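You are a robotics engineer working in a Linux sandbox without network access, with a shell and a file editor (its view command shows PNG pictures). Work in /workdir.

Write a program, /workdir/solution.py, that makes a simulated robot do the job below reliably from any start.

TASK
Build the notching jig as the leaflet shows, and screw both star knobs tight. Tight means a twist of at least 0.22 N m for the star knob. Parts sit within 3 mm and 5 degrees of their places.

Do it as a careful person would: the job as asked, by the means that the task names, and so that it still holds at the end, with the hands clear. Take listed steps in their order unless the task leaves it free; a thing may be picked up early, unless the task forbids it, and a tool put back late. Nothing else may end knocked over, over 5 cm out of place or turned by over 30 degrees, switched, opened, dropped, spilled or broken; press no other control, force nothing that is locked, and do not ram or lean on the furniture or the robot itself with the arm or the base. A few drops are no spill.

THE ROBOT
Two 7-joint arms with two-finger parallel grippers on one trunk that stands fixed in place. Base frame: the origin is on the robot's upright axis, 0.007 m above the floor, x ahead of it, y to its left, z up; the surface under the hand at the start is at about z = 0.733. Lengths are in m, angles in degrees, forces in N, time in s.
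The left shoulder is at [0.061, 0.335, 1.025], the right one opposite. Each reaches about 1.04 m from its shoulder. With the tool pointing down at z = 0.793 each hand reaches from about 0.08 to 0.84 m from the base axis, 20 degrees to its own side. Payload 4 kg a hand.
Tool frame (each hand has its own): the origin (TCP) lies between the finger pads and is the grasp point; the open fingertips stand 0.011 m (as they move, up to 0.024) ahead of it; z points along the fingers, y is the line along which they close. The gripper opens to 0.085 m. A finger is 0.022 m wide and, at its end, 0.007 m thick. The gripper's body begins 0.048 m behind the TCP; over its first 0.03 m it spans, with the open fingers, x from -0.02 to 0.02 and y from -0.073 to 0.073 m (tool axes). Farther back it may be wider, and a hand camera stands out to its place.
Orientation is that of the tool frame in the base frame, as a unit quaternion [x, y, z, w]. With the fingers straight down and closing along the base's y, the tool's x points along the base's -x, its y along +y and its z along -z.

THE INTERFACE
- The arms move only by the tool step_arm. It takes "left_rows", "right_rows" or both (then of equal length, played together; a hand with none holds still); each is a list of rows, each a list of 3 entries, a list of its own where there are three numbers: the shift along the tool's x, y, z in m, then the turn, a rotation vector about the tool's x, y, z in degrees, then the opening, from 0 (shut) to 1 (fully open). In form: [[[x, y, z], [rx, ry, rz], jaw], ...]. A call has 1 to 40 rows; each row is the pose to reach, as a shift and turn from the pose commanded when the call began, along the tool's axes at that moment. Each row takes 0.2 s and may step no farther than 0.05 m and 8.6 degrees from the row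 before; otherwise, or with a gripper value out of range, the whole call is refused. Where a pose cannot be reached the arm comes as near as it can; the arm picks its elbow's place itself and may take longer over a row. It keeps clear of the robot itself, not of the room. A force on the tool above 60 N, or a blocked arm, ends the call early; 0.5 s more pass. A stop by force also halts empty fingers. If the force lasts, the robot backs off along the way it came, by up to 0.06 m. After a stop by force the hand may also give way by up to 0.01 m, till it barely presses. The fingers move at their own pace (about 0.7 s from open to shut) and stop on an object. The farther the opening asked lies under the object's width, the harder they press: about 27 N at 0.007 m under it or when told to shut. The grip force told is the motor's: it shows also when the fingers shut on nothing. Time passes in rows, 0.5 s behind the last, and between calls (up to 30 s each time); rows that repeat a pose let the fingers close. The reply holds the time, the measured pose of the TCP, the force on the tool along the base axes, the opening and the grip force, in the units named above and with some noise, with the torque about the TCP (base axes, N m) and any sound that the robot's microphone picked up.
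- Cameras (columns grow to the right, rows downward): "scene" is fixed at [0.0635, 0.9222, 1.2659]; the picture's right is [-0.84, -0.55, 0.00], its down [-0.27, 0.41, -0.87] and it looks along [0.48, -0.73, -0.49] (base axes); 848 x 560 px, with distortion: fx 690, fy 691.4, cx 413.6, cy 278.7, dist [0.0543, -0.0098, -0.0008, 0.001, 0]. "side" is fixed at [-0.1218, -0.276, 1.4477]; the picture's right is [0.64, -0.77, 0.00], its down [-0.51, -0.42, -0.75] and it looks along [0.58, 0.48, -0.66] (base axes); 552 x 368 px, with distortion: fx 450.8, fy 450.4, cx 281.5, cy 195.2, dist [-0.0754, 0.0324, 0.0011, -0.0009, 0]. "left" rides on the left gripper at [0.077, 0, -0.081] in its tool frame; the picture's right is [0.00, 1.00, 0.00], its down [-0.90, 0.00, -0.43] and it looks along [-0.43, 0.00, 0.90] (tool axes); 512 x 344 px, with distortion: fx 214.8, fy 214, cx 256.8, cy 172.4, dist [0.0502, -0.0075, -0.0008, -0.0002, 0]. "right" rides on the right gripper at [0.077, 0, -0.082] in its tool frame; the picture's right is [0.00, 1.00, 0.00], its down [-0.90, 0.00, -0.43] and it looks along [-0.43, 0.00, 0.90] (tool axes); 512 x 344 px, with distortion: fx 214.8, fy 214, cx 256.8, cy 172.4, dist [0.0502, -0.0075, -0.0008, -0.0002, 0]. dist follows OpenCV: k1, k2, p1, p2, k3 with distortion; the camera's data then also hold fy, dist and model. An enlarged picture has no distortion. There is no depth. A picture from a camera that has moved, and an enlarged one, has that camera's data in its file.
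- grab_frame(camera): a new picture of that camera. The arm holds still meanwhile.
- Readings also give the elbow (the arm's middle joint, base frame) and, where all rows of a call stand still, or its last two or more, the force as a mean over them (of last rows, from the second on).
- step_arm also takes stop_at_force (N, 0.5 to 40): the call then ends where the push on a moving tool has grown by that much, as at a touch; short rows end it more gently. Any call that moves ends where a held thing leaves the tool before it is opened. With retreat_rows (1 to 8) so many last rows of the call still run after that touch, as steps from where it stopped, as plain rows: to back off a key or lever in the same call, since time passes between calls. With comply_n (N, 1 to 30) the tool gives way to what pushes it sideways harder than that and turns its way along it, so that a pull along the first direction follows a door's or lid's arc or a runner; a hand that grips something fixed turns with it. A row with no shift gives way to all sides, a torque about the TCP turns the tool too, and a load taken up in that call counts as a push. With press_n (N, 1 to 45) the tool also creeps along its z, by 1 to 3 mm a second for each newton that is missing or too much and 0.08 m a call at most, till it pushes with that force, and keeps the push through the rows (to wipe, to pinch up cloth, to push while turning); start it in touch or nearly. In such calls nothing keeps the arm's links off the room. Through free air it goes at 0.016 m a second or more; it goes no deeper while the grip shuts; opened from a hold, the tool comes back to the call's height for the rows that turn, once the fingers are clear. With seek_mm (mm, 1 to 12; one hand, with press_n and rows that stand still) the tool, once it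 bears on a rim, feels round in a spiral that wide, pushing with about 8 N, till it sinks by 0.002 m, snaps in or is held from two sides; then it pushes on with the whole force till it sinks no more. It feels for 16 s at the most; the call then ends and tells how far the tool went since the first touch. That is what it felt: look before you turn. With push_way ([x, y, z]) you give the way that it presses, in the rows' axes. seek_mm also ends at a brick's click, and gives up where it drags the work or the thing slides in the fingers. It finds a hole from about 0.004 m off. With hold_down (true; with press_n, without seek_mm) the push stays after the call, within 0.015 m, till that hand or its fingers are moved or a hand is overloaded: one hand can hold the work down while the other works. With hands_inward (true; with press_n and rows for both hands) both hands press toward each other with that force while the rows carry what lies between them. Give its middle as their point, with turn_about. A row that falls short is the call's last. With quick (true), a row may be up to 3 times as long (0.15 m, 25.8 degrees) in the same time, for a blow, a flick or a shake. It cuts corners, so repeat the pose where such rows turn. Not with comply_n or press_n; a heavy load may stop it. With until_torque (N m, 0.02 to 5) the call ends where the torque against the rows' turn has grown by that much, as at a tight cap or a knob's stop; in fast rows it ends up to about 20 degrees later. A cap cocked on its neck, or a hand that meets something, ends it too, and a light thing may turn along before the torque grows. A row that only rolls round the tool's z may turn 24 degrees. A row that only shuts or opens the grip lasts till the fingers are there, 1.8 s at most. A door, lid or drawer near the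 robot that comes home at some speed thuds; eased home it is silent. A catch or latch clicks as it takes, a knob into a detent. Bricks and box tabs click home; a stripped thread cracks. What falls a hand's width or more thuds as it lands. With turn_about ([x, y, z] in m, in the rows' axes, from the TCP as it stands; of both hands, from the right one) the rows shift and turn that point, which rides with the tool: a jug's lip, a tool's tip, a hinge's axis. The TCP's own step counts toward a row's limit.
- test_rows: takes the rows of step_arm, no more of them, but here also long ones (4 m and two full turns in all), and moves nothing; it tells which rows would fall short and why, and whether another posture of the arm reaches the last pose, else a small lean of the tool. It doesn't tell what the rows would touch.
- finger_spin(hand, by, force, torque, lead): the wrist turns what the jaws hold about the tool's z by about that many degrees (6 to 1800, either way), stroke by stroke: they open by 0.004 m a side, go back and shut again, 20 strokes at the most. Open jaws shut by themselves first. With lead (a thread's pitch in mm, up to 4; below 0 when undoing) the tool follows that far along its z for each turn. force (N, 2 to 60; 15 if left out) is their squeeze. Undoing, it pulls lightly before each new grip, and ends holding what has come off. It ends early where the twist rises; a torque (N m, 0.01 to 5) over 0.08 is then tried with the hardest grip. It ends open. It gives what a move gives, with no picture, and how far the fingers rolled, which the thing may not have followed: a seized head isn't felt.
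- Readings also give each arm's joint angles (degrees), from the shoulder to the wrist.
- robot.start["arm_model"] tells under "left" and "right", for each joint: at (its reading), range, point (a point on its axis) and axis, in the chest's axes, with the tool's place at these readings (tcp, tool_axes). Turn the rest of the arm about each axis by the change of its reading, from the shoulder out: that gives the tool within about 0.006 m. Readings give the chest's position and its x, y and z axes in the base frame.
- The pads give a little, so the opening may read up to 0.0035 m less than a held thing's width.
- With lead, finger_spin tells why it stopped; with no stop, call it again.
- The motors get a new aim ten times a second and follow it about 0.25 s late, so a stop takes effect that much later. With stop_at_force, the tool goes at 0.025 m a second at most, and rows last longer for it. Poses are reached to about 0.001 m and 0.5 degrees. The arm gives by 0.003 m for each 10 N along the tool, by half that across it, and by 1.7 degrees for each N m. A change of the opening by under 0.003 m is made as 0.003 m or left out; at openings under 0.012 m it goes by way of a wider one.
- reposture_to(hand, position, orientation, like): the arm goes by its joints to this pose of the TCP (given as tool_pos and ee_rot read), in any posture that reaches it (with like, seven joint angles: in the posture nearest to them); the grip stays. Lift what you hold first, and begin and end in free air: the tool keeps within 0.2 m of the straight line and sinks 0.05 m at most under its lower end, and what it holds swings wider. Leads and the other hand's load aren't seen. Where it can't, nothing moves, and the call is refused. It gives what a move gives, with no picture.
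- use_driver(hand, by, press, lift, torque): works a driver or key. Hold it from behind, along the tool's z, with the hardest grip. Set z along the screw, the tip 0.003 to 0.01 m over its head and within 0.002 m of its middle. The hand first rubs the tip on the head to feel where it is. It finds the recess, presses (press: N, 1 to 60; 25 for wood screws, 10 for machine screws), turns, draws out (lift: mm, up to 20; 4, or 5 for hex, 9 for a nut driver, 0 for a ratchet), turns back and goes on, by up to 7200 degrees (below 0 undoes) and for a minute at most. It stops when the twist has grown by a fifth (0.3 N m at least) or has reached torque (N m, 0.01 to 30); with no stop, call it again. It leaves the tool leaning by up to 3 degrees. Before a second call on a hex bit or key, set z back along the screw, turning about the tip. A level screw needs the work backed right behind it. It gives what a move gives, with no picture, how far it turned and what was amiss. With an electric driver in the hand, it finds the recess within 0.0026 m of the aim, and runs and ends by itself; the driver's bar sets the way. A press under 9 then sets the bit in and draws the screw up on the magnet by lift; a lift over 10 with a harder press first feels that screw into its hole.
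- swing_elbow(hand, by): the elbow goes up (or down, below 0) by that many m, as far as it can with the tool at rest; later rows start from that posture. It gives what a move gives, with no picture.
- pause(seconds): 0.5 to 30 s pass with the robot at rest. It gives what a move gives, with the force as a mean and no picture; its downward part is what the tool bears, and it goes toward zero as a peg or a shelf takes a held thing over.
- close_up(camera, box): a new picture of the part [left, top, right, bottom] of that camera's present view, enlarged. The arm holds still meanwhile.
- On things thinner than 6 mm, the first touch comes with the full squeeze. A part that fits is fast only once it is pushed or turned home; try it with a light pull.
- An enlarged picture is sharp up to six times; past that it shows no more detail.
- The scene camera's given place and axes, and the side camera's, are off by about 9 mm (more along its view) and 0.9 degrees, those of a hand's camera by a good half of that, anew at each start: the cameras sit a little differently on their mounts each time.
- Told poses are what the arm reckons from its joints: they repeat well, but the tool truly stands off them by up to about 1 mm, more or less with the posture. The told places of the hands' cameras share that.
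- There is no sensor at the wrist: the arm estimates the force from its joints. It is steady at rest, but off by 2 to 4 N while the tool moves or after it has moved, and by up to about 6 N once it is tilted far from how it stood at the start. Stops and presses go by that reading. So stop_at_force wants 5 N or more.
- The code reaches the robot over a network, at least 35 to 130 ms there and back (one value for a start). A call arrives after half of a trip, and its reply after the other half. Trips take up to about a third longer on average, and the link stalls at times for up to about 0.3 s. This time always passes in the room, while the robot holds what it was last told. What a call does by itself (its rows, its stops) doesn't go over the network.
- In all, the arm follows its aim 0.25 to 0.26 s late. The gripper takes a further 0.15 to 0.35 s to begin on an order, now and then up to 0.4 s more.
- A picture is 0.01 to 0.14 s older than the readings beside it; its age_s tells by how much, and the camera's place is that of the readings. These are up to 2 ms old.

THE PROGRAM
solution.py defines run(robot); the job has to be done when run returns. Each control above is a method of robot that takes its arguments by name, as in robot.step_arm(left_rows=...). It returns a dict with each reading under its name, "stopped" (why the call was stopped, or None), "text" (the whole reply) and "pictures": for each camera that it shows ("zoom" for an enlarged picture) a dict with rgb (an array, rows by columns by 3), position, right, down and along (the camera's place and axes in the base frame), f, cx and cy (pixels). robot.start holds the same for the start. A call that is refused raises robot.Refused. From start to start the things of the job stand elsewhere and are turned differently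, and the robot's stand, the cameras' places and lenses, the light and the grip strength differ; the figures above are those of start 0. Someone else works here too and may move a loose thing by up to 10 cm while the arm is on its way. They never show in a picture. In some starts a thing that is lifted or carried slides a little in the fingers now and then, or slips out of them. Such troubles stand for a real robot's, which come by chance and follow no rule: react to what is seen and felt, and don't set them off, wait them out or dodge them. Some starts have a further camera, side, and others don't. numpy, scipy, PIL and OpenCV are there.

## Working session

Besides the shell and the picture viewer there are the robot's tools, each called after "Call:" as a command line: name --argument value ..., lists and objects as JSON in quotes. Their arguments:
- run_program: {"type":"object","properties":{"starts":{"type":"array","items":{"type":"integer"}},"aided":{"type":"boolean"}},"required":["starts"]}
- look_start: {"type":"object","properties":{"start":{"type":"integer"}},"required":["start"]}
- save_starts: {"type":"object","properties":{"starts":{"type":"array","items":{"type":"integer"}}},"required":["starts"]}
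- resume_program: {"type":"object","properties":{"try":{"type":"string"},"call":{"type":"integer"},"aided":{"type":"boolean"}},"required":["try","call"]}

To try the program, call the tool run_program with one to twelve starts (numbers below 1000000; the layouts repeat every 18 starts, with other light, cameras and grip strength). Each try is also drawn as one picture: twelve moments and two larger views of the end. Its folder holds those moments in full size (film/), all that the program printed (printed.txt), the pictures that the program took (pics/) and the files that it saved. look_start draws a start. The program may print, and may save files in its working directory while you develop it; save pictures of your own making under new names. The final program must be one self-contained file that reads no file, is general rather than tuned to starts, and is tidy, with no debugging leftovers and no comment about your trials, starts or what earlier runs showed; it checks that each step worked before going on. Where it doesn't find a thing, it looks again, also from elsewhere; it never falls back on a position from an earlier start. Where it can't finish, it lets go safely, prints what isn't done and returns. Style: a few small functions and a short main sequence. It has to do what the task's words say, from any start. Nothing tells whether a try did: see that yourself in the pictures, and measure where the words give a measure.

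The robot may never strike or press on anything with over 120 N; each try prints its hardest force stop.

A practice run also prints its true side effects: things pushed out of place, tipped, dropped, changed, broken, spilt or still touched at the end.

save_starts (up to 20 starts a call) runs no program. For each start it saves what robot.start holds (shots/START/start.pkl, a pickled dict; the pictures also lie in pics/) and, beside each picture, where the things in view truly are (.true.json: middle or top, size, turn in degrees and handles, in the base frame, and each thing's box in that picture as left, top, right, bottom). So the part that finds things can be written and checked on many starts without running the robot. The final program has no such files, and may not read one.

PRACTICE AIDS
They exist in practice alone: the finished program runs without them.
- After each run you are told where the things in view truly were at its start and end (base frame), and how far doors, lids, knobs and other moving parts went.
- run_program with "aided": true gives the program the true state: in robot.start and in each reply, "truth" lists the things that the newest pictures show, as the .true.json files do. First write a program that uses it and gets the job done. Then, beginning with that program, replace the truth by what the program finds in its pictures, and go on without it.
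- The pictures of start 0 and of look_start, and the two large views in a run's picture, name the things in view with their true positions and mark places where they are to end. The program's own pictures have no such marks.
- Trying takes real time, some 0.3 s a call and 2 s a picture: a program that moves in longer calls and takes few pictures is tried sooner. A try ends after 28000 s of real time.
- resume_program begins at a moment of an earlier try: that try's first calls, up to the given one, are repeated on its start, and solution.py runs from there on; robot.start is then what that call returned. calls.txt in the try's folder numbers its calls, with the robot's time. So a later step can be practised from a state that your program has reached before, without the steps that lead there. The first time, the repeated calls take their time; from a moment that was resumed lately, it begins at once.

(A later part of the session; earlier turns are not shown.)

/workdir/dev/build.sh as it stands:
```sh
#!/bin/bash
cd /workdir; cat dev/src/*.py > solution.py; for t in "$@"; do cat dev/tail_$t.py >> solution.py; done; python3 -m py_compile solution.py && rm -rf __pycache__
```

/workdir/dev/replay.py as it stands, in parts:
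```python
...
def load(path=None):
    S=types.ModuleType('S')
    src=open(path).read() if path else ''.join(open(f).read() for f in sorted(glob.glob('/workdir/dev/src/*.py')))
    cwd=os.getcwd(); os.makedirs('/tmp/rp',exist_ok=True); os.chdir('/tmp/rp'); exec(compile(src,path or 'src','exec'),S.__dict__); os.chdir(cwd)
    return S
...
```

```bash
cd /workdir; md5sum solution.py; cp solution.py /tmp/solution_063.py; rm -rf /tmp/src_063; cp -r dev/src /tmp/src_063; python3 - <<'E'
from PIL import Image
import numpy as np
d='/workdir/runs/063_start98/pics/'
ims=[np.array(Image.open(d+f'{n}_zoom.png').convert('RGB').resize((512,344))) for n in (554,557,558,703,772,773)]
Image.fromarray(np.vstack([np.hstack(ims[:3]),np.hstack(ims[3:])])).save('/workdir/pics/a.png')
E
cat dev/tail_log.py; cat dev/tail_r.py; cat dev/tail_state.py
```

```text
0b50fc0ce60b8ed5e467609c229da63a  solution.py

# ======== development tail: logging
import time as _time, pickle as _pickle
np.set_printoptions(precision=2, suppress=True, linewidth=200)
_LOG = open('log.txt', 'w')
def log(*a): print(*a, file=_LOG, flush=True)
class Spy:
    def __init__(s, robot):
        s._r = robot; s.start = robot.start; s.Refused = robot.Refused; s.n = 0; s.truth = {}; s.last = robot.start
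        s.rec = open('rec.pkl', 'wb'); _pickle.dump(('start', {}, robot.start), s.rec)
    def __getattr__(s, name):
        def call(**kw):
            r = getattr(s._r, name)(**kw); s.n += 1; s.last = r
            _pickle.dump((name, kw, r), s.rec); s.rec.flush()
            for k in r:
                if 'sound' in k or 'heard' in k or 'microph' in k: log('  SOUND', k, r[k]); r[k] == 'thud' or print('SOUND', r[k], s.n)
            side = kw.get('hand') or ('left' if 'left_rows' in kw else 'right' if 'right_rows' in kw else None)
            if side and 'time' in r:
                rows = kw.get(side + '_rows')
                extra = {k: v for k, v in kw.items() if not k.endswith('rows') and k not in ('hand', 'position', 'orientation', 'like', 'push_way')}
                other = {k: v for k, v in r.items() if not k.startswith(('left', 'right', 'chest', 'stopped')) and k not in ('text', 'time', 'truth', 'pictures', 'stopped')}
                log(f"   #{s.n} t={r['time']} {name[:4]} {side[0]}", (f"{len(rows)}r {np.array(rows[-1][0]) * 1000} {np.round(rows[-1][1], 1)}" if rows else ''), extra or '',
                    '->', np.array(r[side + '_tool_pos']) * 1000, 'F', r[side + '_force'], 'Tz', r[side + '_torque'][2], 'w', round(r[side + '_gripper_width'] * 1000, 1), r[side + '_grip_force'],
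                    'q', np.round(r[side + '_joint angles']).astype(int).tolist(), (r['stopped'] or '')[:90], other or '')
            return r
        return call
_fit = fit
def fit(views, parts, free, reach, scene=()):
    b = {k: k.T for k in free}; t = _time.time()
    q = _fit(views, parts, free, reach, scene)
    import sys
    if sys._getframe(1).f_code.co_name in ('follow_slide', 'loose_agreement') or (sys._getframe(1).f_code.co_name == 'tried' and reach > 2): return q
    log('  fit', [p.name for p in parts], len(views), f'r{reach} q={q:.2f} {_time.time() - t:.1f}s', *[offset(b[k], k.T) for k in list(free)[:2]], '@', parts[0].T[:3, 3], round(bearing(parts[0].T[:, 0]), 2))
    return q
def _traced(name):
    f = getattr(Job, name)
    def g(self, *a, **k):
        if name != 'plan': log(name.upper(), [getattr(x, 'name', None) or x.side for x in a if isinstance(x, (Body, Hand))], 'call', getattr(self.robot, 'n', ''))
        try: r = f(self, *a, **k)
        except Trouble as e:
            if not hasattr(e, 'told'): e.told = 1; log('TROUBLE', e, self.robot.n); print('@', self.robot.n, end=' ')
            raise
        if name == 'plan' and r[0] < 100 and np.allclose(a[1], a[0].home): log('  plan', round(r[0], 2), r[1].side, offset(DOWN, r[2]), offset(r[2], r[3])[3].round())
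        if name == 'plan_tightening': log('  plan', round(r[0], 2), r[1].side, r[6] is not None and (apply(inv(self.deck.T), r[6][:3, 3]), yaw_and_lean(r[6])))
        return r
    setattr(Job, name, g)
for _n in ('plan', 'pick', 'present', 'insert', 'check_seat', 'calibrate', 'screw', 'survey', 'relay', 'recover', 'mount', 'tighten', 'plan_tightening', 'start_thread', 'set_down', 'draw_near'):
    if hasattr(Job, _n): _traced(_n)
_mh = Job.measure_load
def _measure_load(self, hand):
    part = hand.load; g = part.local; q = _mh(self, hand); log('  held', part.name, round(q, 2)); d = offset(g, part.local)
    if abs(d).max() > 1e-3: log('  SLID', part.name, d)
    if abs(d).max() > 2: print('SLID', part.name, round(abs(d).max()), end='; ')
    return q
Job.measure_load = _measure_load
_mt = Hand.mean_twist
def _mean_twist(self, about, step):
    v = _mt(self, about, step)
    if step > 0: self.felt = v
    else: log('  TWIST', round(self.felt - v, 2)); print('TW', round(self.felt - v, 2), end='; ')
    return v
Hand.mean_twist = _mean_twist
for _n in ('inspect', 'take_stock', 'pass_over', 'search', 'drag'): _traced(_n)
_tr = Job.tried
def _tried(self, part, views, guesses, reach=None):
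    o = _tr(self, part, views, guesses, reach)
    if o and not reach and (len(o) > 4 or best_of(o)[0] < SURE or len(views) < 4):
        log('  tried', part.name, len(o), *[f'{q:.2f}{T[:3, 3].round()}{T[2, :3]}' for q, T in sorted(o, key=FIRST, reverse=True)[:2]])
    return o
Job.tried = _tried
_dp = Hand.dip
def _dip(self, *steps):
    v = _dp(self, *steps)
    if steps[0] == 1: self.free = v
    else: p, m = v - self.free; log('  DIP', round(p, 1), round(m, 2)); print(f'{p / 2 + abs(m) / 0.225:.1f}', end=' ')
    return v
Hand.dip = _dip
_run = run
def run(robot):
    _run(Spy(robot))
_tc = Job.tried_closely
def _tried_closely(self, part, views, guesses):
    o = _tc(self, part, views, guesses)
    if o: log('  CLOSELY', part.name, len(o), *[f'{q:.2f}{T[:3, 3].round()}{T[2, :3]}' for q, T in sorted(o, key=FIRST, reverse=True)[:1]])
    return o
Job.tried_closely = _tried_closely

def run(robot):
    job = restore(robot); job.calibrated = True
    job.recover(); job.take_stock()
    with suppress(Trouble): job.persist(job.mount, job.washers[0]); print('OK')
ATTEMPTS = 4

from numpy import array; STATES=[]
STATE={'time': 498.8, 'table': 733.5126936055588, 'hands': [{'mount': [[0.0166357, -0.9028747, -0.4295817, 76.3296622], [0.9998475, 0.0127405, 0.0119422, -1.7477857], [-0.0053092, -0.4297149, 0.902949, -85.7150419], [0.0, 0.0, 0.0, 1.0]], 'told': [[0.0006845, -0.9021726, -0.4313746, 77.4608905], [0.9999995, 0.0009186, -0.0003343, -0.9547609], [0.0006979, -0.4313742, 0.9021728, -81.2452391], [0.0, 0.0, 0.0, 1.0]], 'opening': 35.900000000000006, 'load': 13, 'lens': {'position': array([0.4 , 0.25, 1.13]), 'right': array([ 0.,  1., -0.]), 'down': array([ 0.9 , -0.  ,  0.43]), 'along': array([ 0.43, -0.  , -0.9 ]), 'f': 214.8, 'cx': 256.8, 'cy': 172.4, 'fy': 214.0, 'dist':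 array([ 0.05, -0.01, -0.  , -0.  ,  0.  ]), 'model': 'radial', 'age_s': 0.029}}, {'mount': [[0.0057729, -0.905495, -0.4243176, 74.3732424], [0.999972, 0.0032064, 0.0067623, 2.0869747], [-0.0047627, -0.4243448, 0.9054882, -87.7047142], [0.0, 0.0, 0.0, 1.0]], 'told': [[0.000309, -0.9025923, -0.4304964, 76.1], [0.9999999, 0.0004, -0.0001208, -0.3], [0.0002812, -0.4304963, 0.9025923, -83.0], [0.0, 0.0, 0.0, 1.0]], 'opening': 85.0, 'load': 13, 'lens': {'position': array([ 0.43, -0.2 ,  1.08]), 'right': array([-0.,  1., -0.]), 'down': array([0.9 , 0.  , 0.43]), 'along': array([ 0.43, -0.  , -0.9 ]), 'f': 214.8, 'cx': 256.8, 'cy': 172.4, 'fy': 214.0, 'dist': array([ 0.05, -0.01, -0.  , -0.  ,  0.  ]), 'model': 'radial', 'age_s': 0.037}}], 'model': {'left': {'at': [-13.47, 19.96, -33.39, 85.77, 11.04, 77.64, 159.36], 'range': [[-175.0, 175.0], [-126.0, 126.0], [-175.0, 175.0], [2.0, 145.0], [-175.0, 175.0], [-117.0, 117.0], [-175.0, 175.0]], 'point': [[0.06, 0.33, -0.1284], [0.0587, 0.3352, 0.0], [0.1271, 0.3582, 0.1977], [0.1949, 0.3689, 0.3967], [0.3834, 0.291, 0.3531], [0.4801, 0.2542, 0.3303], [0.4798, 0.254, 0.1629]], 'axis': [[0.0, 0.0, -1.0], [-0.233, 0.9725, 0.0], [0.3319, 0.0795, 0.94], [0.3085, 0.9325, -0.1878], [0.9135, -0.3455, -0.2149], [0.3536, 0.9354, -0.0009], [-0.0011, -0.0005, -1.0]], 'slides': [False, False, False, False, False, False, False], 'tcp': [0.4797, 0.2539, 0.0208], 'tool_axes': [[-1.0, 0.0013, 0.0011], [0.0013, 1.0, -0.0005], [-0.0011, -0.0005, -1.0]]}, 'right': {'at': [-14.46, 31.87, -50.78, 83.98, 24.95, 75.93, 141.91], 'range': [[-175.0, 175.0], [-126.0, 126.0], [-175.0, 175.0], [2.0, 145.0], [-175.0, 175.0], [-117.0, 117.0], [-175.0, 175.0]], 'point': [[0.06, -0.33, -0.1284], [0.0587, -0.3352, 0.0], [0.1646, -0.3691, 0.1787], [0.2692, -0.3919,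 0.3599], [0.4252, -0.2622, 0.3119], [0.5059, -0.1986, 0.2861], [0.5058, -0.1985, 0.1187]], 'axis': [[0.0, 0.0, 1.0], [0.2498, 0.9683, 0.0], [-0.5113, 0.1319, -0.8492], [-0.4791, 0.7766, 0.4091], [-0.7631, -0.5988, 0.2431], [-0.6173, 0.7867, -0.0001], [-0.0001, 0.0, 1.0]], 'slides': [False, False, False, False, False, False, False], 'tcp': [0.5058, -0.1985, -0.0234], 'tool_axes': [[-1.0, -0.0004, -0.0001], [-0.0004, 1.0, 0.0], [0.0001, 0.0, -1.0]]}}, 'parts': [([[-0.0963903, 0.9953419, 0.0018187, 375.3632458], [-0.9953433, -0.0963917, 0.0006748, 152.9750555], [0.000847, -0.0017452, 0.9999981, 733.4407223], [0.0, 0.0, 0.0, 1.0]], 13, None, None), ([[-0.1683746, 0.985723, 0.0003207, 505.721317], [-0.9857231, -0.1683745, -0.0002361, -157.6808248], [-0.0001787, -0.0003559, 0.9999999, 733.2186302], [0.0, 0.0, 0.0, 1.0]], 13, None, None), ([[0.0094459, 0.9999396, 0.0056255, 767.2408974], [-0.9999531, 0.0094578, -0.002095, 179.6522516], [-0.0021481, -0.0056054, 0.999982, 734.1348219], [0.0, 0.0, 0.0, 1.0]], 13, None, None), ([[0.7187551, -0.6952633, 4.63e-05, 699.4756739], [0.6952633, 0.7187551, -5.13e-05, -96.4350563], [2.4e-06, 6.9e-05, 1.0, 733.4189424], [0.0, 0.0, 0.0, 1.0]], 13, [[0.0, -1.0, 0.0, 52.0], [1.0, 0.0, 0.0, 48.0], [0.0, 0.0, 1.0, 14.0], [0.0, 0.0, 0.0, 1.0]], None), ([[0.9999981, 0.000555, 0.0018682, -0.0143193], [-0.0005632, 0.9999901, 0.0044145, 57.8208527], [-0.0018658, -0.0044156, 0.9999885, 19.3097851], [0.0, 0.0, 0.0, 1.0]], 0, [[1.0, 0.0, 0.0, 0.0], [0.0, 1.0, 0.0, 58.0], [0.0, 0.0, 1.0, 20.0], [0.0, 0.0, 0.0, 1.0]], [[-0.0100974, -0.999949, 0.0001255, 517.226692], [0.999949, -0.0100974, 0.0002422, 280.1906526], [-0.0002409, 0.0001279, 1.0, 733.3069595], [0.0, 0.0, 0.0, 1.0]]), (None, 13, [[-1.0, -0.0, 0.0, -125.0], [0.0, -1.0, 0.0, 58.0], [0.0, 0.0, 1.0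, 62.0], [0.0, 0.0, 0.0, 1.0]], [[0.9853868, 0.1703314, -0.0002282, 471.4727797], [-0.1703314, 0.9853868, 0.0001784, 65.2995629], [0.0002552, -0.0001369, 1.0, 733.5117445], [0.0, 0.0, 0.0, 1.0]]), ([[-0.2566994, 0.9664913, 0.0001775, 514.3575581], [-0.9664913, -0.2566994, -0.0001689, -106.4606578], [-0.0001177, -0.0002149, 1.0, 757.4479628], [0.0, 0.0, 0.0, 1.0]], 13, [[1.0, 0.0, 0.0, 125.0], [0.0, 1.0, 0.0, 58.0], [0.0, 0.0, 1.0, 62.0], [0.0, 0.0, 0.0, 1.0]], None), ([[-0.3507348, -0.9364748, -0.0001209, 298.3872137], [0.9364748, -0.3507349, 8.35e-05, -95.3700733], [-0.0001206, -8.4e-05, 1.0, 733.3146127], [0.0, 0.0, 0.0, 1.0]], 13, [[1.0, 0.0, 0.0, -125.0], [0.0, 1.0, 0.0, 58.0], [0.0, 0.0, 1.0, 65.0], [0.0, 0.0, 0.0, 1.0]], None), ([[0.4897204, -0.8718795, -7.88e-05, 378.7831772], [0.8718795, 0.4897204, 5.69e-05, -150.0607141], [-1.1e-05, -9.65e-05, 1.0, 733.4576223], [0.0, 0.0, 0.0, 1.0]], 13, [[1.0, 0.0, 0.0, 125.0], [0.0, 1.0, 0.0, 58.0], [0.0, 0.0, 1.0, 65.0], [0.0, 0.0, 0.0, 1.0]], None), ([[-0.9988477, -0.0479925, -2.65e-05, 554.7936026], [0.0479925, -0.9988477, -0.0002725, -14.2031444], [-1.34e-05, -0.0002734, 1.0, 733.3187535], [0.0, 0.0, 0.0, 1.0]], 13, [[0.0, -1.0, 0.0, -68.0], [1.0, 0.0, 0.0, 0.0], [0.0, 0.0, 1.0, 4.0], [0.0, 0.0, 0.0, 1.0]], None), ([[0.9999046, -0.0138103, 5.83e-05, 470.0678784], [0.0138103, 0.9999046, -0.0002318, 527.4054036], [-5.51e-05, 0.0002326, 1.0, 733.3629902], [0.0, 0.0, 0.0, 1.0]], 13, [[1.0, 0.0, 0.0, 0.0], [0.0, 1.0, 0.0, -70.0], [0.0, 0.0, 1.0, 20.0], [0.0, 0.0, 0.0, 1.0]], None)]}
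STATES.append(STATE)
STATE={'time': 722.2, 'table': 736.552230822111, 'hands': [{'mount': [[-0.0019361, -0.8996465, -0.4366148, 77.1383956], [0.9999979, -0.0020019, -0.0003094, -1.4739722], [-0.0005957, -0.4366145, 0.8996485, -77.5467366], [0.0, 0.0, 0.0, 1.0]], 'told': [[0.0001299, -0.902535, -0.4306166, 77.2], [0.9999995, -0.0003202, 0.0009728, -0.9], [-0.0010159, -0.4306165, 0.9025344, -81.1], [0.0, 0.0, 0.0, 1.0]], 'opening': 35.5, 'load': 13, 'lens': {'position': array([0.49, 0.4 , 1.06]), 'right': array([-0.,  1.,  0.]), 'down': array([ 0.9 , -0.  ,  0.43]), 'along': array([ 0.43,  0.  , -0.9 ]), 'f': 214.8, 'cx': 256.8, 'cy': 172.4, 'fy': 214.0, 'dist': array([ 0.05, -0.01, -0.  , -0.  ,  0.  ]), 'model': 'radial', 'age_s': 0.04}}, {'mount': [[-0.001322, -0.9055905, -0.424151, 73.3623758], [0.9999921, 0.0003981, -0.0039669, 5.3686019], [0.0037613, -0.4241529, 0.9055828, -83.4167185], [0.0, 0.0, 0.0, 1.0]], 'told': [[1.82e-05, -0.9025535, -0.4305778, 76.2], [0.9999996, -0.0003631, 0.0008035, 0.0662], [-0.0008816, -0.4305776, 0.9025531, -83.1000338], [0.0, 0.0, 0.0, 1.0]], 'opening': 85.0, 'load': 13, 'lens': {'position': array([ 0.37, -0.11,  1.16]), 'right': array([0., 1., 0.]), 'down': array([ 0.9 , -0.  ,  0.43]), 'along': array([ 0.43,  0.  , -0.9 ]), 'f': 214.8, 'cx': 256.8, 'cy': 172.4, 'fy': 214.0, 'dist': array([ 0.05, -0.01, -0.  , -0.  ,  0.  ]), 'model': 'radial', 'age_s': 0.028}}], 'model': {'left': {'at': [22.42, 38.24, 55.31, 77.79, -31.17, 79.76, -147.7], 'range': [[-175.0, 175.0], [-126.0, 126.0], [-175.0, 175.0], [2.0, 145.0], [-175.0, 175.0], [-117.0, 117.0], [-175.0, 175.0]], 'point': [[0.06, 0.33, -0.1284], [0.0621, 0.335, 0.0], [0.1849, 0.2912, 0.1652], [0.3077, 0.2366, 0.3272], [0.4834, 0.3414, 0.2868], [0.5715, 0.397, 0.268], [0.5716, 0.3968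, 0.1005]], 'axis': [[0.0, 0.0, -1.0], [0.3814, 0.9244, 0.0], [0.5722, -0.2361, 0.7854], [-0.3799, 0.7724, 0.509], [0.8314, 0.5264, -0.1781], [-0.535, 0.8449, -0.0003], [-0.0002, -0.0005, -1.0]], 'slides': [False, False, False, False, False, False, False], 'tcp': [0.5716, 0.3967, -0.0415], 'tool_axes': [[-1.0, -0.0007, 0.0002], [-0.0007, 1.0, -0.0005], [-0.0002, -0.0005, -1.0]]}, 'right': {'at': [9.89, 21.38, -29.92, 77.76, 10.48, 83.57, 140.79], 'range': [[-175.0, 175.0], [-126.0, 126.0], [-175.0, 175.0], [2.0, 145.0], [-175.0, 175.0], [-117.0, 117.0], [-175.0, 175.0]], 'point': [[0.06, -0.33, -0.1284], [0.0609, -0.3353, 0.0], [0.1376, -0.3284, 0.1959], [0.2092, -0.3103, 0.393], [0.3657, -0.1743, 0.3709], [0.4471, -0.1075, 0.3592], [0.447, -0.1072, 0.1917]], 'axis': [[0.0, 0.0, 1.0], [-0.1718, 0.9851, 0.0], [-0.3591, -0.0626, -0.9312], [-0.6064, 0.7741, 0.1818], [-0.7695, -0.6289, 0.1113], [-0.6328, 0.7743, 0.0011], [0.0002, -0.0013, 1.0]], 'slides': [False, False, False, False, False, False, False], 'tcp': [0.447, -0.107, 0.0497], 'tool_axes': [[-1.0, -0.0007, 0.0002], [-0.0007, 1.0, 0.0013], [-0.0002, 0.0013, -1.0]]}}, 'parts': [([[-0.0783492, -0.9969258, 0.0005978, 408.6653727], [0.9969256, -0.0783497, -0.0007818, 182.7785734], [0.0008262, 0.0005347, 0.9999995, 736.53236], [0.0, 0.0, 0.0, 1.0]], 13, None, None), ([[-0.0298194, 0.9995553, -5.2e-05, 549.4915535], [-0.999555, -0.0298195, -0.0007592, -103.0332581], [-0.0007604, 2.94e-05, 0.9999997, 736.1591993], [0.0, 0.0, 0.0, 1.0]], 13, None, None), ([[0.1009478, 0.994879, 0.005025, 736.0853526], [-0.9948907, 0.1009536, -0.0009201, 142.2543662], [-0.0014227, -0.0049064, 0.999987, 736.8655843], [0.0, 0.0, 0.0, 1.0]], 13, None, None), ([[-0.1598456, -0.987142, -0.0001112, 369.3148702], [0.987142, -0.1598456, -7.47e-05, -56.8402859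], [5.6e-05, -0.0001217, 1.0, 736.3656866], [0.0, 0.0, 0.0, 1.0]], 13, [[0.0, -1.0, 0.0, 52.0], [1.0, 0.0, 0.0, 48.0], [0.0, 0.0, 1.0, 14.0], [0.0, 0.0, 0.0, 1.0]], None), ([[0.9999986, -0.0010681, -0.0013124, 0.5675781], [0.0010624, 0.9999901, -0.0043316, 58.3057506], [0.001317, 0.0043302, 0.9999898, 20.0736541], [0.0, 0.0, 0.0, 1.0]], 0, [[1.0, 0.0, 0.0, 0.0], [0.0, 1.0, 0.0, 58.0], [0.0, 0.0, 1.0, 20.0], [0.0, 0.0, 0.0, 1.0]], [[0.9915397, -0.129804, -0.0001061, 352.4092885], [0.1298041, 0.9915395, 0.0005635, 363.1991068], [3.2e-05, -0.0005725, 0.9999998, 736.354757], [0.0, 0.0, 0.0, 1.0]]), (None, 13, [[-1.0, -0.0, 0.0, -125.0], [0.0, -1.0, 0.0, 58.0], [0.0, 0.0, 1.0, 62.0], [0.0, 0.0, 0.0, 1.0]], [[0.2543777, 0.967105, 0.0001089, 411.7782761], [-0.9671048, 0.2543777, -0.000533, 10.5897258], [-0.0005431, 3.02e-05, 0.9999999, 736.6454998], [0.0, 0.0, 0.0, 1.0]]), ([[-0.1265551, 0.9919596, -3.31e-05, 551.4529606], [-0.9919593, -0.1265551, -0.00077, -51.047634], [-0.000768, -6.46e-05, 0.9999997, 760.166044], [0.0, 0.0, 0.0, 1.0]], 13, [[1.0, 0.0, 0.0, 125.0], [0.0, 1.0, 0.0, 58.0], [0.0, 0.0, 1.0, 62.0], [0.0, 0.0, 0.0, 1.0]], None), ([[0.9999973, -0.0023202, 2.01e-05, 424.8633267], [0.0023202, 0.9999973, 0.0001298, -67.580711], [-2.04e-05, -0.0001297, 1.0, 736.4034113], [0.0, 0.0, 0.0, 1.0]], 13, [[1.0, 0.0, 0.0, -125.0], [0.0, 1.0, 0.0, 58.0], [0.0, 0.0, 1.0, 65.0], [0.0, 0.0, 0.0, 1.0]], None), ([[-0.6044729, -0.7966257, -2.14e-05, 294.8209192], [0.7966257, -0.6044729, 1.61e-05, 5.5885974], [-2.57e-05, -7.3e-06, 1.0, 736.4936451], [0.0, 0.0, 0.0, 1.0]], 13, [[1.0, 0.0, 0.0, 125.0], [0.0, 1.0, 0.0, 58.0], [0.0, 0.0, 1.0, 65.0], [0.0, 0.0, 0.0, 1.0]], None), ([[0.7965046, -0.6046325, -0.000247, 565.4766815], [0.6046325, 0.7965044, 0.0005018, 273.9555047], [-0.0001067,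 -0.0005491, 0.9999998, 736.2760387], [0.0, 0.0, 0.0, 1.0]], 13, [[0.0, -1.0, 0.0, -68.0], [1.0, 0.0, 0.0, 0.0], [0.0, 0.0, 1.0, 4.0], [0.0, 0.0, 0.0, 1.0]], None), ([[0.9974885, -0.0708274, 0.0003144, 370.3809474], [0.0708276, 0.9974885, -0.0004503, 462.8387614], [-0.0002817, 0.0004715, 0.9999998, 736.3610473], [0.0, 0.0, 0.0, 1.0]], 13, [[1.0, 0.0, 0.0, 0.0], [0.0, 1.0, 0.0, -70.0], [0.0, 0.0, 1.0, 20.0], [0.0, 0.0, 0.0, 1.0]], None)]}
< truncated lines 100-103 >
...9, 0.7449817, 0.0002009, -224.2221981], [0.0001169, -0.0003743, 0.9999999, 749.0281439], [0.0, 0.0, 0.0, 1.0]], 13, [[0.0, -1.0, 0.0, -68.0], [1.0, 0.0, 0.0, 0.0], [0.0, 0.0, 1.0, 4.0], [0.0, 0.0, 0.0, 1.0]], None), ([[0.9519219, -0.3063379, -0.0013471, 619.0479324], [0.3063377, 0.9519228, -0.0003509, 527.0754546], [0.0013899, -7.86e-05, 0.999999, 748.6533762], [0.0, 0.0, 0.0, 1.0]], 13, [[1.0, 0.0, 0.0, 0.0], [0.0, 1.0, 0.0, -70.0], [0.0, 0.0, 1.0, 20.0], [0.0, 0.0, 0.0, 1.0]], None)]}
STATES.append(STATE)

STATE={'time': 242.7, 'table': 734.5276780066391, 'hands': [{'mount': [[0.0023568, -0.9007232, -0.4343871, 80.4186064], [0.9999247, -0.0031071, 0.011868, -2.0558024], [-0.0120395, -0.4343824, 0.9006481, -77.9328688], [0.0, 0.0, 0.0, 1.0]], 'told': [[0.0009032, -0.9027449, -0.4301753, 77.3], [0.9999991, 0.0012411, -0.000505, -0.9623982], [0.0009897, -0.4301744, 0.9027452, -81.1982376], [0.0, 0.0, 0.0, 1.0]], 'opening': 30.1, 'load': 13, 'lens': {'position': array([0.46, 0.09, 1.08]), 'right': array([-0.,  1., -0.]), 'down': array([0.9 , 0.  , 0.43]), 'along': array([ 0.43, -0.  , -0.9 ]), 'f': 214.8, 'cx': 256.8, 'cy': 172.4, 'fy': 214.0, 'dist': array([ 0.05, -0.01, -0.  , -0.  ,  0.  ]), 'model': 'radial', 'age_s': 0.088}}, {'mount': [[-0.0003985, -0.9036001, -0.4283768, 72.0246482], [0.9999995, 1.09e-05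, -0.0009532, -0.8161205], [0.000866, -0.428377, 0.9035997, -78.7249448], [0.0, 0.0, 0.0, 1.0]], 'told': [[0.0011997, -0.9030473, -0.4295394, 76.1338476], [0.9999979, 0.001808, -0.0010081, -0.1], [0.0016869, -0.4295373, 0.9030476, -83.1524338], [0.0, 0.0, 0.0, 1.0]], 'opening': 35.2, 'load': 13, 'lens': {'position': array([ 0.43, -0.38,  1.11]), 'right': array([-0.,  1., -0.]), 'down': array([0.9 , 0.  , 0.43]), 'along': array([ 0.43, -0.  , -0.9 ]), 'f': 214.8, 'cx': 256.8, 'cy': 172.4, 'fy': 214.0, 'dist': array([ 0.05, -0.01, -0.  , -0.  ,  0.  ]), 'model': 'radial', 'age_s': 0.1}}], 'model': {'left': {'at': [10.23, 35.6, -29.93, 70.48, 17.19, 78.17, 141.07], 'range': [[-175.0, 175.0], [-126.0, 126.0], [-175.0, 175.0], [2.0, 145.0], [-175.0, 175.0], [-117.0, 117.0], [-175.0, 175.0]], 'point': [[0.06, 0.33, -0.1284], [0.061, 0.3353, 0.0], [0.1826, 0.3198, 0.1711], [0.2996, 0.2931, 0.344], [0.4548, 0.1599, 0.3034], [0.5353, 0.0945, 0.2818], [0.5353, 0.0941, 0.1143]], 'axis': [[0.0, 0.0, -1.0], [0.1777, 0.9841, 0.0], [0.5728, -0.1034, 0.8131], [0.5532, 0.7808, -0.2904], [0.7615, -0.6153, -0.2038], [0.6283, 0.778, -0.001], [0.0003, -0.0016, -1.0]], 'slides': [False, False, False, False, False, False, False], 'tcp': [0.5353, 0.0939, -0.0277], 'tool_axes': [[-1.0, -0.0002, -0.0003], [-0.0002, 1.0, -0.0016], [0.0003, -0.0016, -1.0]]}, 'right': {'at': [36.13, 29.59, 67.81, 87.47, -27.56, 81.39, -146.81], 'range': [[-175.0, 175.0], [-126.0, 126.0], [-175.0, 175.0], [2.0, 145.0], [-175.0, 175.0], [-117.0, 117.0], [-175.0, 175.0]], 'point': [[0.06, -0.33, -0.1284], [0.0632, -0.3343, 0.0], [0.1508, -0.2782, 0.1829], [0.2375, -0.212, 0.363], [0.4128, -0.3198, 0.3292], [0.5006, -0.377, 0.3135], [0.501, -0.3769, 0.1461]], 'axis': [[0.0, 0.0, 1.0], [-0.5896, 0.8077, 0.0], [-0.3989, -0.2911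, -0.8696], [0.4277, 0.7797, -0.4572], [-0.828, 0.5409, 0.148], [0.547, 0.8371, 0.0005], [-0.0017, 0.0006, 1.0]], 'slides': [False, False, False, False, False, False, False], 'tcp': [0.5012, -0.377, 0.004], 'tool_axes': [[-1.0, -0.0006, -0.0017], [-0.0006, 1.0, -0.0006], [0.0017, -0.0006, -1.0]]}}, 'parts': [([[0.9975576, -0.0698368, 0.0013152, 403.8031815], [0.0698331, 0.997555, 0.0027222, 28.6242474], [-0.0015021, -0.0026237, 0.9999954, 734.5867483], [0.0, 0.0, 0.0, 1.0]], 13, None, None), ([[-0.1097765, 0.9939563, -9.9e-06, 530.5366131], [-0.9939563, -0.1097765, 5.6e-06, -175.5208044], [4.5e-06, 1.05e-05, 1.0, 734.6420748], [0.0, 0.0, 0.0, 1.0]], 13, None, None), ([[-0.0857653, 0.9963153, 0.0003209, 742.3695976], [-0.9963133, -0.0857645, -0.0020667, -21.218653], [-0.0020315, -0.000497, 0.9999978, 734.5621283], [0.0, 0.0, 0.0, 1.0]], 13, None, None), ([[0.5512719, -0.8343257, 6.6e-06, 304.8771948], [0.8343257, 0.5512719, 2.5e-05, -292.380496], [-2.45e-05, -8.3e-06, 1.0, 734.676324], [0.0, 0.0, 0.0, 1.0]], 13, [[0.0, -1.0, 0.0, 52.0], [1.0, 0.0, 0.0, 48.0], [0.0, 0.0, 1.0, 14.0], [0.0, 0.0, 0.0, 1.0]], None), ([[0.9999996, 0.0003923, -0.0008048, -0.47845], [-0.0003933, 0.9999991, -0.0013117, 58.3175495], [0.0008043, 0.001312, 0.9999988, 19.9619581], [0.0, 0.0, 0.0, 1.0]], 0, [[1.0, 0.0, 0.0, 0.0], [0.0, 1.0, 0.0, 58.0], [0.0, 0.0, 1.0, 20.0], [0.0, 0.0, 0.0, 1.0]], [[0.9602823, -0.2790303, 0.0001451, 464.5970515], [0.2790301, 0.960282, 0.0008857, 229.5764775], [-0.0003865, -0.00081, 0.9999996, 734.4214168], [0.0, 0.0, 0.0, 1.0]]), (None, 13, [[1.0, 0.0, 0.0, -125.0], [0.0, 1.0, 0.0, 58.0], [0.0, 0.0, 1.0, 62.0], [0.0, 0.0, 0.0, 1.0]], [[0.9834516, -0.1811697, 0.0007098, 535.802968], [0.1811696, 0.9834518, 0.0002551, -123.5811387], [-0.0007443, -0.0001223, 0.9999997, 758.9668905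], [0.0, 0.0, 0.0, 1.0]]), ([[-0.2932407, 0.9560386, 5.3e-06, 530.2631418], [-0.9560386, -0.2932407, -7.1e-06, -177.5467725], [-5.2e-06, -7.2e-06, 1.0, 758.8222379], [0.0, 0.0, 0.0, 1.0]], 13, [[1.0, 0.0, 0.0, 125.0], [0.0, 1.0, 0.0, 58.0], [0.0, 0.0, 1.0, 62.0], [0.0, 0.0, 0.0, 1.0]], None), ([[-0.4887552, -0.872421, -8.1e-06, 566.8648124], [0.872421, -0.4887552, -6e-07, -306.2588276], [-3.4e-06, -7.4e-06, 1.0, 734.5470504], [0.0, 0.0, 0.0, 1.0]], 13, [[1.0, 0.0, 0.0, -125.0], [0.0, 1.0, 0.0, 58.0], [0.0, 0.0, 1.0, 65.0], [0.0, 0.0, 0.0, 1.0]], None), ([[0.0186084, -0.9998268, -1.81e-05, 358.0692738], [0.9998268, 0.0186084, 2.38e-05, -231.7745435], [-2.34e-05, -1.85e-05, 1.0, 734.5604881], [0.0, 0.0, 0.0, 1.0]], 13, [[1.0, 0.0, 0.0, 125.0], [0.0, 1.0, 0.0, 58.0], [0.0, 0.0, 1.0, 65.0], [0.0, 0.0, 0.0, 1.0]], None), ([[0.0538407, -0.9985495, -8.97e-05, 345.6278742], [0.9985495, 0.0538407, 6.11e-05, -132.6367961], [-5.62e-05, -9.29e-05, 1.0, 734.6149407], [0.0, 0.0, 0.0, 1.0]], 13, [[0.0, -1.0, 0.0, -68.0], [1.0, 0.0, 0.0, 0.0], [0.0, 0.0, 1.0, 4.0], [0.0, 0.0, 0.0, 1.0]], None), ([[0.9972116, -0.0746264, 7.01e-05, 472.810147], [0.0746264, 0.9972116, -4.58e-05, 372.7152832], [-6.65e-05, 5.09e-05, 1.0, 734.3799583], [0.0, 0.0, 0.0, 1.0]], 13, [[1.0, 0.0, 0.0, 0.0], [0.0, 1.0, 0.0, -70.0], [0.0, 0.0, 1.0, 20.0], [0.0, 0.0, 0.0, 1.0]], None)]}
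STATES.append(STATE)
STATE={'time': 247.0, 'table': 746.2336051080154, 'hands': [{'mount': [[0.0051167, -0.9005543, -0.4347134, 65.3572225], [0.99998, 0.0062201, -0.0011156, -1.7722224], [0.0037087, -0.434699, 0.9005682, -62.8822662], [0.0, 0.0, 0.0, 1.0]], 'told': [[0.0019828, -0.9019247, -0.4318887, 77.1747858], [0.999998, 0.001784, 0.0008654, -0.692764], [-1.01e-05, -0.4318896, 0.9019265, -81.1107423], [0.0, 0.0, 0.0, 1.0]], 'opening': 29.900000000000002, 'load': 13, 'lens': {'position': array([0.4 , 0.26, 1.14]), 'right': array([-0.,  1.,  0.]), 'down': array([ 0.9 , -0.  ,  0.44]), 'along': array([ 0.44,  0.  , -0.9 ]), 'f': 214.8, 'cx': 256.8, 'cy': 172.4, 'fy': 214.0, 'dist': array([ 0.05, -0.01, -0.  , -0.  ,  0.  ]), 'model': 'radial', 'age_s': 0.038}}, {'mount': [[-0.0065385, -0.9023731, -0.4309061, 79.0335266], [0.9999443, -0.009468, 0.0046543, -5.3756693], [-0.0082797, -0.4308517, 0.9023848, -84.7322563], [0.0, 0.0, 0.0, 1.0]], 'told': [[0.0007684, -0.9014527, -0.4328769, 75.9], [0.9999993, 0.0003207, 0.0011071, 0.1], [-0.0008592, -0.4328774, 0.9014524, -83.0], [0.0, 0.0, 0.0, 1.0]], 'opening': 35.099999999999994, 'load': 13, 'lens': {'position': array([ 0.37, -0.13,  1.18]), 'right': array([-0.,  1.,  0.]), 'down': array([0.9 , 0.  , 0.43]), 'along': array([ 0.43,  0.  , -0.9 ]), 'f': 214.8, 'cx': 256.8, 'cy': 172.4, 'fy': 214.0, 'dist': array([ 0.05, -0.01, -0.  , -0.  ,  0.  ]), 'model': 'radial', 'age_s': 0.036}}], 'model': {'left': {'at': [139.3, -46.56, 80.14, 87.05, 46.64, 99.11, 126.16], 'range': [[-175.0, 175.0], [-126.0, 126.0], [-175.0, 175.0], [2.0, 145.0], [-175.0, 175.0], [-117.0, 117.0], [-175.0, 175.0]], 'point': [[0.06, 0.33, -0.1284], [0.0635, 0.3259, 0.0], [0.1835, 0.4207, 0.1447], [0.2953, 0.5183, 0.2939], [0.4124, 0.35, 0.3317], [0.4737,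 0.2653, 0.3486], [0.4742, 0.2654, 0.1812]], 'axis': [[0.0, 0.0, -1.0], [0.6522, -0.7581, 0.0], [0.5504, 0.4735, 0.6876], [0.6253, 0.312, -0.7154], [0.5808, -0.7982, 0.1596], [0.8082, 0.5889, 0.0035], [0.0036, 0.001, -1.0]], 'slides': [False, False, False, False, False, False, False], 'tcp': [0.4747, 0.2655, 0.0391], 'tool_axes': [[-1.0, 0.0014, -0.0036], [0.0014, 1.0, 0.001], [0.0036, 0.001, -1.0]]}, 'right': {'at': [0.43, 20.8, -41.04, 76.59, 13.53, 87.48, 139.8], 'range': [[-175.0, 175.0], [-126.0, 126.0], [-175.0, 175.0], [2.0, 145.0], [-175.0, 175.0], [-117.0, 117.0], [-175.0, 175.0]], 'point': [[0.06, -0.33, -0.1284], [0.06, -0.3354, 0.0], [0.1348, -0.3412, 0.1967], [0.2056, -0.3359, 0.3948], [0.3607, -0.1968, 0.3872], [0.4415, -0.1284, 0.3825], [0.4415, -0.1283, 0.2151]], 'axis': [[0.0, 0.0, 1.0], [-0.0075, 1.0, 0.0], [-0.3551, -0.0027, -0.9348], [-0.6194, 0.7497, 0.2332], [-0.7634, -0.6444, 0.0438], [-0.645, 0.7642, -0.0005], [-0.0005, 0.0002, 1.0]], 'slides': [False, False, False, False, False, False, False], 'tcp': [0.4416, -0.1283, 0.073], 'tool_axes': [[-1.0, 0.0006, -0.0005], [0.0006, 1.0, -0.0002], [0.0005, -0.0002, -1.0]]}}, 'parts': [([[0.8947581, -0.4465489, -0.0013806, 454.7964479], [0.4465445, 0.8947575, -0.0026478, 189.4732983], [0.0024177, 0.0017526, 0.9999955, 746.345416], [0.0, 0.0, 0.0, 1.0]], 13, None, None), ([[0.0483713, 0.9988294, 1.3e-05, 527.425797], [-0.9988294, 0.0483713, 0.0001946, -86.5825274], [0.0001937, -2.24e-05, 1.0, 746.352905], [0.0, 0.0, 0.0, 1.0]], 13, None, None), ([[0.1228597, 0.9924238, 0.0006683, 785.5185651], [-0.9924237, 0.1228591, 0.0008582, 85.2134149], [0.0007696, -0.0007686, 0.9999994, 746.3694009], [0.0, 0.0, 0.0, 1.0]], 13, None, None), ([[0.4622678, -0.8867403, -5.46e-05, 600.0668351], [0.8867403, 0.4622678, 6.46e-05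, 20.4541275], [-3.2e-05, -7.82e-05, 1.0, 746.1934735], [0.0, 0.0, 0.0, 1.0]], 13, [[0.0, -1.0, 0.0, 52.0], [1.0, 0.0, 0.0, 48.0], [0.0, 0.0, 1.0, 14.0], [0.0, 0.0, 0.0, 1.0]], None), ([[0.9999993, -0.0011867, -2.63e-05, 0.5029481], [0.0011867, 0.9999993, -2.43e-05, 58.0258734], [2.63e-05, 2.43e-05, 1.0, 19.9293489], [0.0, 0.0, 0.0, 1.0]], 0, [[1.0, 0.0, 0.0, 0.0], [0.0, 1.0, 0.0, 58.0], [0.0, 0.0, 1.0, 20.0], [0.0, 0.0, 0.0, 1.0]], [[-0.9973843, 0.0722795, 0.0005202, 384.1190705], [-0.0722793, -0.9973844, 0.0003621, 369.3630325], [0.0005451, 0.0003235, 0.9999998, 745.8708623], [0.0, 0.0, 0.0, 1.0]]), (None, 13, [[-1.0, -0.0, 0.0, -125.0], [0.0, -1.0, 0.0, 58.0], [0.0, 0.0, 1.0, 62.0], [0.0, 0.0, 0.0, 1.0]], [[-0.9430347, 0.3326939, 0.0005059, 526.4675975], [-0.3326937, -0.9430348, 0.0004344, -89.0211423], [0.0006216, 0.0002414, 0.9999998, 770.6252949], [0.0, 0.0, 0.0, 1.0]]), ([[-0.0995425, 0.9950333, 2.95e-05, 524.7449456], [-0.9950333, -0.0995425, 0.0001999, -34.3683973], [0.0002018, -9.5e-06, 1.0, 770.3049062], [0.0, 0.0, 0.0, 1.0]], 13, [[1.0, 0.0, 0.0, 125.0], [0.0, 1.0, 0.0, 58.0], [0.0, 0.0, 1.0, 62.0], [0.0, 0.0, 0.0, 1.0]], None), ([[0.3750212, -0.9270162, -7.16e-05, 371.5446538], [0.9270162, 0.3750212, 1.49e-05, -112.8771135], [1.3e-05, -7.2e-05, 1.0, 746.234272], [0.0, 0.0, 0.0, 1.0]], 13, [[1.0, 0.0, 0.0, -125.0], [0.0, 1.0, 0.0, 58.0], [0.0, 0.0, 1.0, 65.0], [0.0, 0.0, 0.0, 1.0]], None), ([[0.9975923, -0.0693509, -3.78e-05, 385.4059626], [0.0693509, 0.9975923, 1.92e-05, -40.6788228], [3.64e-05, -2.18e-05, 1.0, 746.2379677], [0.0, 0.0, 0.0, 1.0]], 13, [[1.0, 0.0, 0.0, 125.0], [0.0, 1.0, 0.0, 58.0], [0.0, 0.0, 1.0, 65.0], [0.0, 0.0, 0.0, 1.0]], None), ([[0.9997883, 0.0205761, -7.27e-05, 344.054035], [-0.0205761, 0.9997883, 9.18e-05, -195.3755604], [7.46e-05,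 -9.03e-05, 1.0, 746.2685949], [0.0, 0.0, 0.0, 1.0]], 13, [[0.0, -1.0, 0.0, -68.0], [1.0, 0.0, 0.0, 0.0], [0.0, 0.0, 1.0, 4.0], [0.0, 0.0, 0.0, 1.0]], None), ([[-0.9678955, -0.2513528, 6e-06, 530.9733364], [0.2513528, -0.9678955, 0.0001649, 499.0587049], [-3.56e-05, 0.0001611, 1.0, 746.2211952], [0.0, 0.0, 0.0, 1.0]], 13, [[1.0, 0.0, 0.0, 0.0], [0.0, 1.0, 0.0, -70.0], [0.0, 0.0, 1.0, 20.0], [0.0, 0.0, 0.0, 1.0]], None)]}
STATES.append(STATE)
def restore(robot):
    STATE = min(STATES, key=lambda s: abs(s['time'] - robot.start['time']))
    robot.start.setdefault('arm_model', STATE['model'])
    robot.start['pictures'] = {s: dict(h['lens'], rgb=np.zeros((344, 512, 3), np.uint8)) for s, h in zip(('left', 'right'), STATE['hands'])}
    job = Job(Spy(robot)); job.table = STATE['table']; A = lambda T: None if T is None else np.array(T)
    every = [job.deck, job.holder, job.leaflet, *job.steps, *job.hands, None]
    for h, s in zip(job.hands, STATE['hands']): h.mount.T, h.told_mount, h.opening, h.load = A(s['mount']), A(s['told']), s['opening'], every[s['load']]
    for b, s in zip(every, STATE['parts']): b.local, b.carrier, b.seat, b.source = A(s[0]), every[s[1]], A(s[2]), A(s[3])
    return job
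```

View /workdir/pics/a.png

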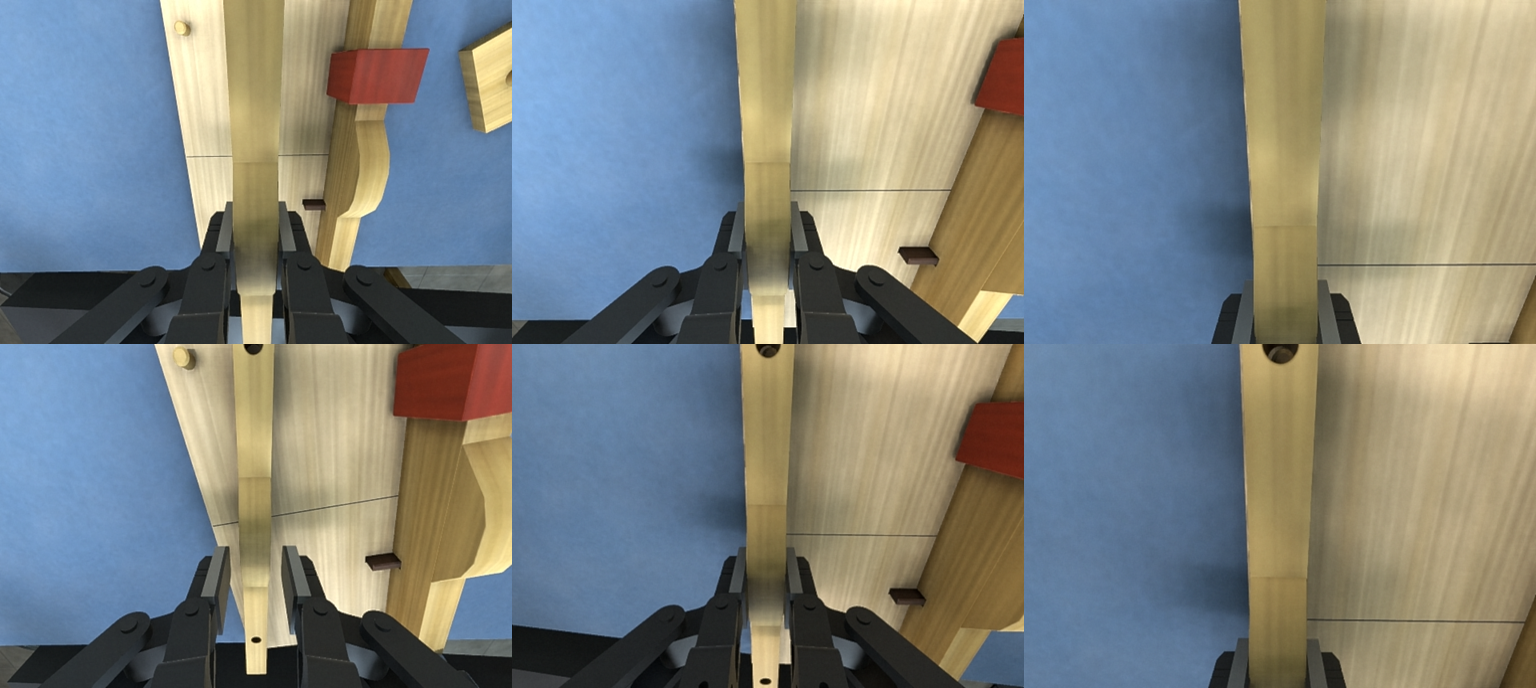

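```bash
cd /workdir; dev/build.sh log; md5sum solution.py
```

```text
c2c839ef264b6c593c9e046bff75ab17  solution.py
```

Call:
run_program --starts '[98]' --aided true

```text
start 98: the program ran to its end; ended at 1026 s after 542 calls; force stops 0; side effects: none; picture: runs/064_start98/film.png
truly, at the start (base frame, m): jig deck middle [0.425, 0.105, 0.768], turned -174.0 degrees; low bridge middle [0.502, 0.452, 0.75], turned -12.0 degrees; dark index block middle [0.375, -0.027, 0.74], turned 69.0 degrees; notched fence middle [0.485, 0.278, 0.762], turned -9.0 degrees; stop block middle [0.393, -0.237, 0.755], turned 125.0 degrees; washer middle [0.511, -0.084, 0.757], turned -53.0 degrees; washer middle [0.544, -0.127, 0.757], turned -53.0 degrees; star knob middle [0.393, -0.126, 0.744], turned 143.0 degrees; star knob middle [0.556, -0.255, 0.744], turned -62.0 degrees; washer holder middle [0.543, -0.126, 0.746], turned -53.0 degrees; leaflet middle [0.828, 0.201, 0.864], turned -85.0 degrees
truly, at the end (base frame, m): jig deck middle [0.423, 0.104, 0.768], turned -175.0 degrees; low bridge middle [0.417, 0.173, 0.77], turned 5.0 degrees; dark index block middle [0.376, 0.051, 0.754], turned 5.0 degrees; notched fence middle [0.429, 0.046, 0.782], turned -175.0 degrees; stop block middle [0.497, 0.052, 0.779], turned -85.0 degrees; washer middle [0.304, 0.035, 0.795], turned -66.0 degrees; washer middle [0.553, 0.058, 0.795], turned -74.0 degrees; star knob middle [0.303, 0.034, 0.809], turned -174.0 degrees; star knob middle [0.554, 0.058, 0.809], turned 41.0 degrees; dark wedge middle [0.326, 0.582, 0.775], turned -84.0 degrees; dark wedge middle [0.32, 0.641, 0.775], turned -84.0 degrees; wedge holder middle [0.323, 0.611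, 0.746], turned -84.0 degrees
SLID fence 3; 2.0 0.7 TW 0.63; TW 0.59; 0.3 The jig is built and both star knobs are tight.
```

```bash
cd /workdir; dev/build.sh; python3 - <<'E'
from PIL import Image
import numpy as np, json
d='/workdir/runs/063_start98/pics/'
ns=(543,548,552,553,734,738)
for n in (*ns,554,557,703,772): j=json.load(open(d+f'{n}_zoom.json')); print(n,np.round(j['position'],4),np.round(j['along'],3),round(j['f']))
ims=[np.array(Image.open(d+f'{n}_zoom.png').convert('RGB').resize((512,344))) for n in ns]
Image.fromarray(np.vstack([np.hstack(ims[:3]),np.hstack(ims[3:])])).save('/workdir/pics/a.png')
E
awk '/^MOUNT \[.bridge/{p=1} p' runs/064_start98/log.txt | grep -v "^   #" | cut -c1-170 | head -24
```

```text
543 [0.5784 0.4375 0.8854] [-0.421  0.09  -0.903] 222
548 [0.5794 0.4375 0.8422] [-0.42   0.093 -0.903] 221
552 [0.5033 0.1343 0.95  ] [-0.424 -0.048 -0.905] 221
553 [0.5033 0.1343 0.95  ] [-0.424 -0.048 -0.905] 307
734 [0.4934 0.1847 0.8641] [-0.436 -0.039 -0.899] 221
738 [0.5008 0.1679 0.9519] [-0.417 -0.114 -0.902] 310
554 [0.5034 0.1343 0.9501] [-0.424 -0.047 -0.905] 221
557 [0.4962 0.1834 0.8816] [-0.426 -0.044 -0.904] 221
703 [0.4958 0.1857 0.9004] [-0.437 -0.04  -0.899] 221
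772 [0.4865 0.2137 0.8876] [-0.42  -0.114 -0.9  ] 221
MOUNT ['bridge'] call 504
  plan 0.68 left [  -0.     -0.    -30.92   -0.     -0.   -180.  ] 0.0
PICK ['bridge'] call 504
  fit ['bridge'] 1 r4 q=0.92 0.0s [-0.24  0.11 -0.    0.   -0.   -0.01] @ [503.66 453.19 730.24] -12.32
  fit ['bridge'] 1 r2 q=0.94 0.0s [-0.19  0.1  -0.01  0.   -0.01  0.01] @ [503.49 453.33 730.23] -12.31
  fit ['bridge'] 1 r2 q=0.91 0.0s [-0.   -0.13  0.   -0.   -0.   -0.15] @ [503.46 453.21 730.23] -12.27
PRESENT ['left', 'bridge'] call 514
  held bridge 0.94
  fit ['deck'] 2 r6 q=0.97 0.1s [ 1.86  0.08  0.01 -0.    0.    0.05] @ [424.92 104.09 730.42] -174.82
  held bridge 0.83
INSERT ['left', 'bridge'] call 524
  DIP -0.4 0.12
CHECK_SEAT ['left', 'bridge'] call 535
  fit ['deck'] 2 r4 q=0.99 0.1s [ 0.19  0.52  0.01 -0.   -0.01  0.07] @ [424.78 103.56 730.44] -174.75
  fit ['bridge'] 2 r2 q=0.96 0.1s [ 0.22 -0.17 -0.01 -0.    0.01 -0.04] @ [418.56 173.17 750.21] 5.21
  fit ['bridge'] 2 r2 q=0.96 0.1s [ 0.21 -0.42 -0.01  0.    0.01  0.09] @ [418.57 173.1  750.13] 5.21
RECOVER [] call 538
```

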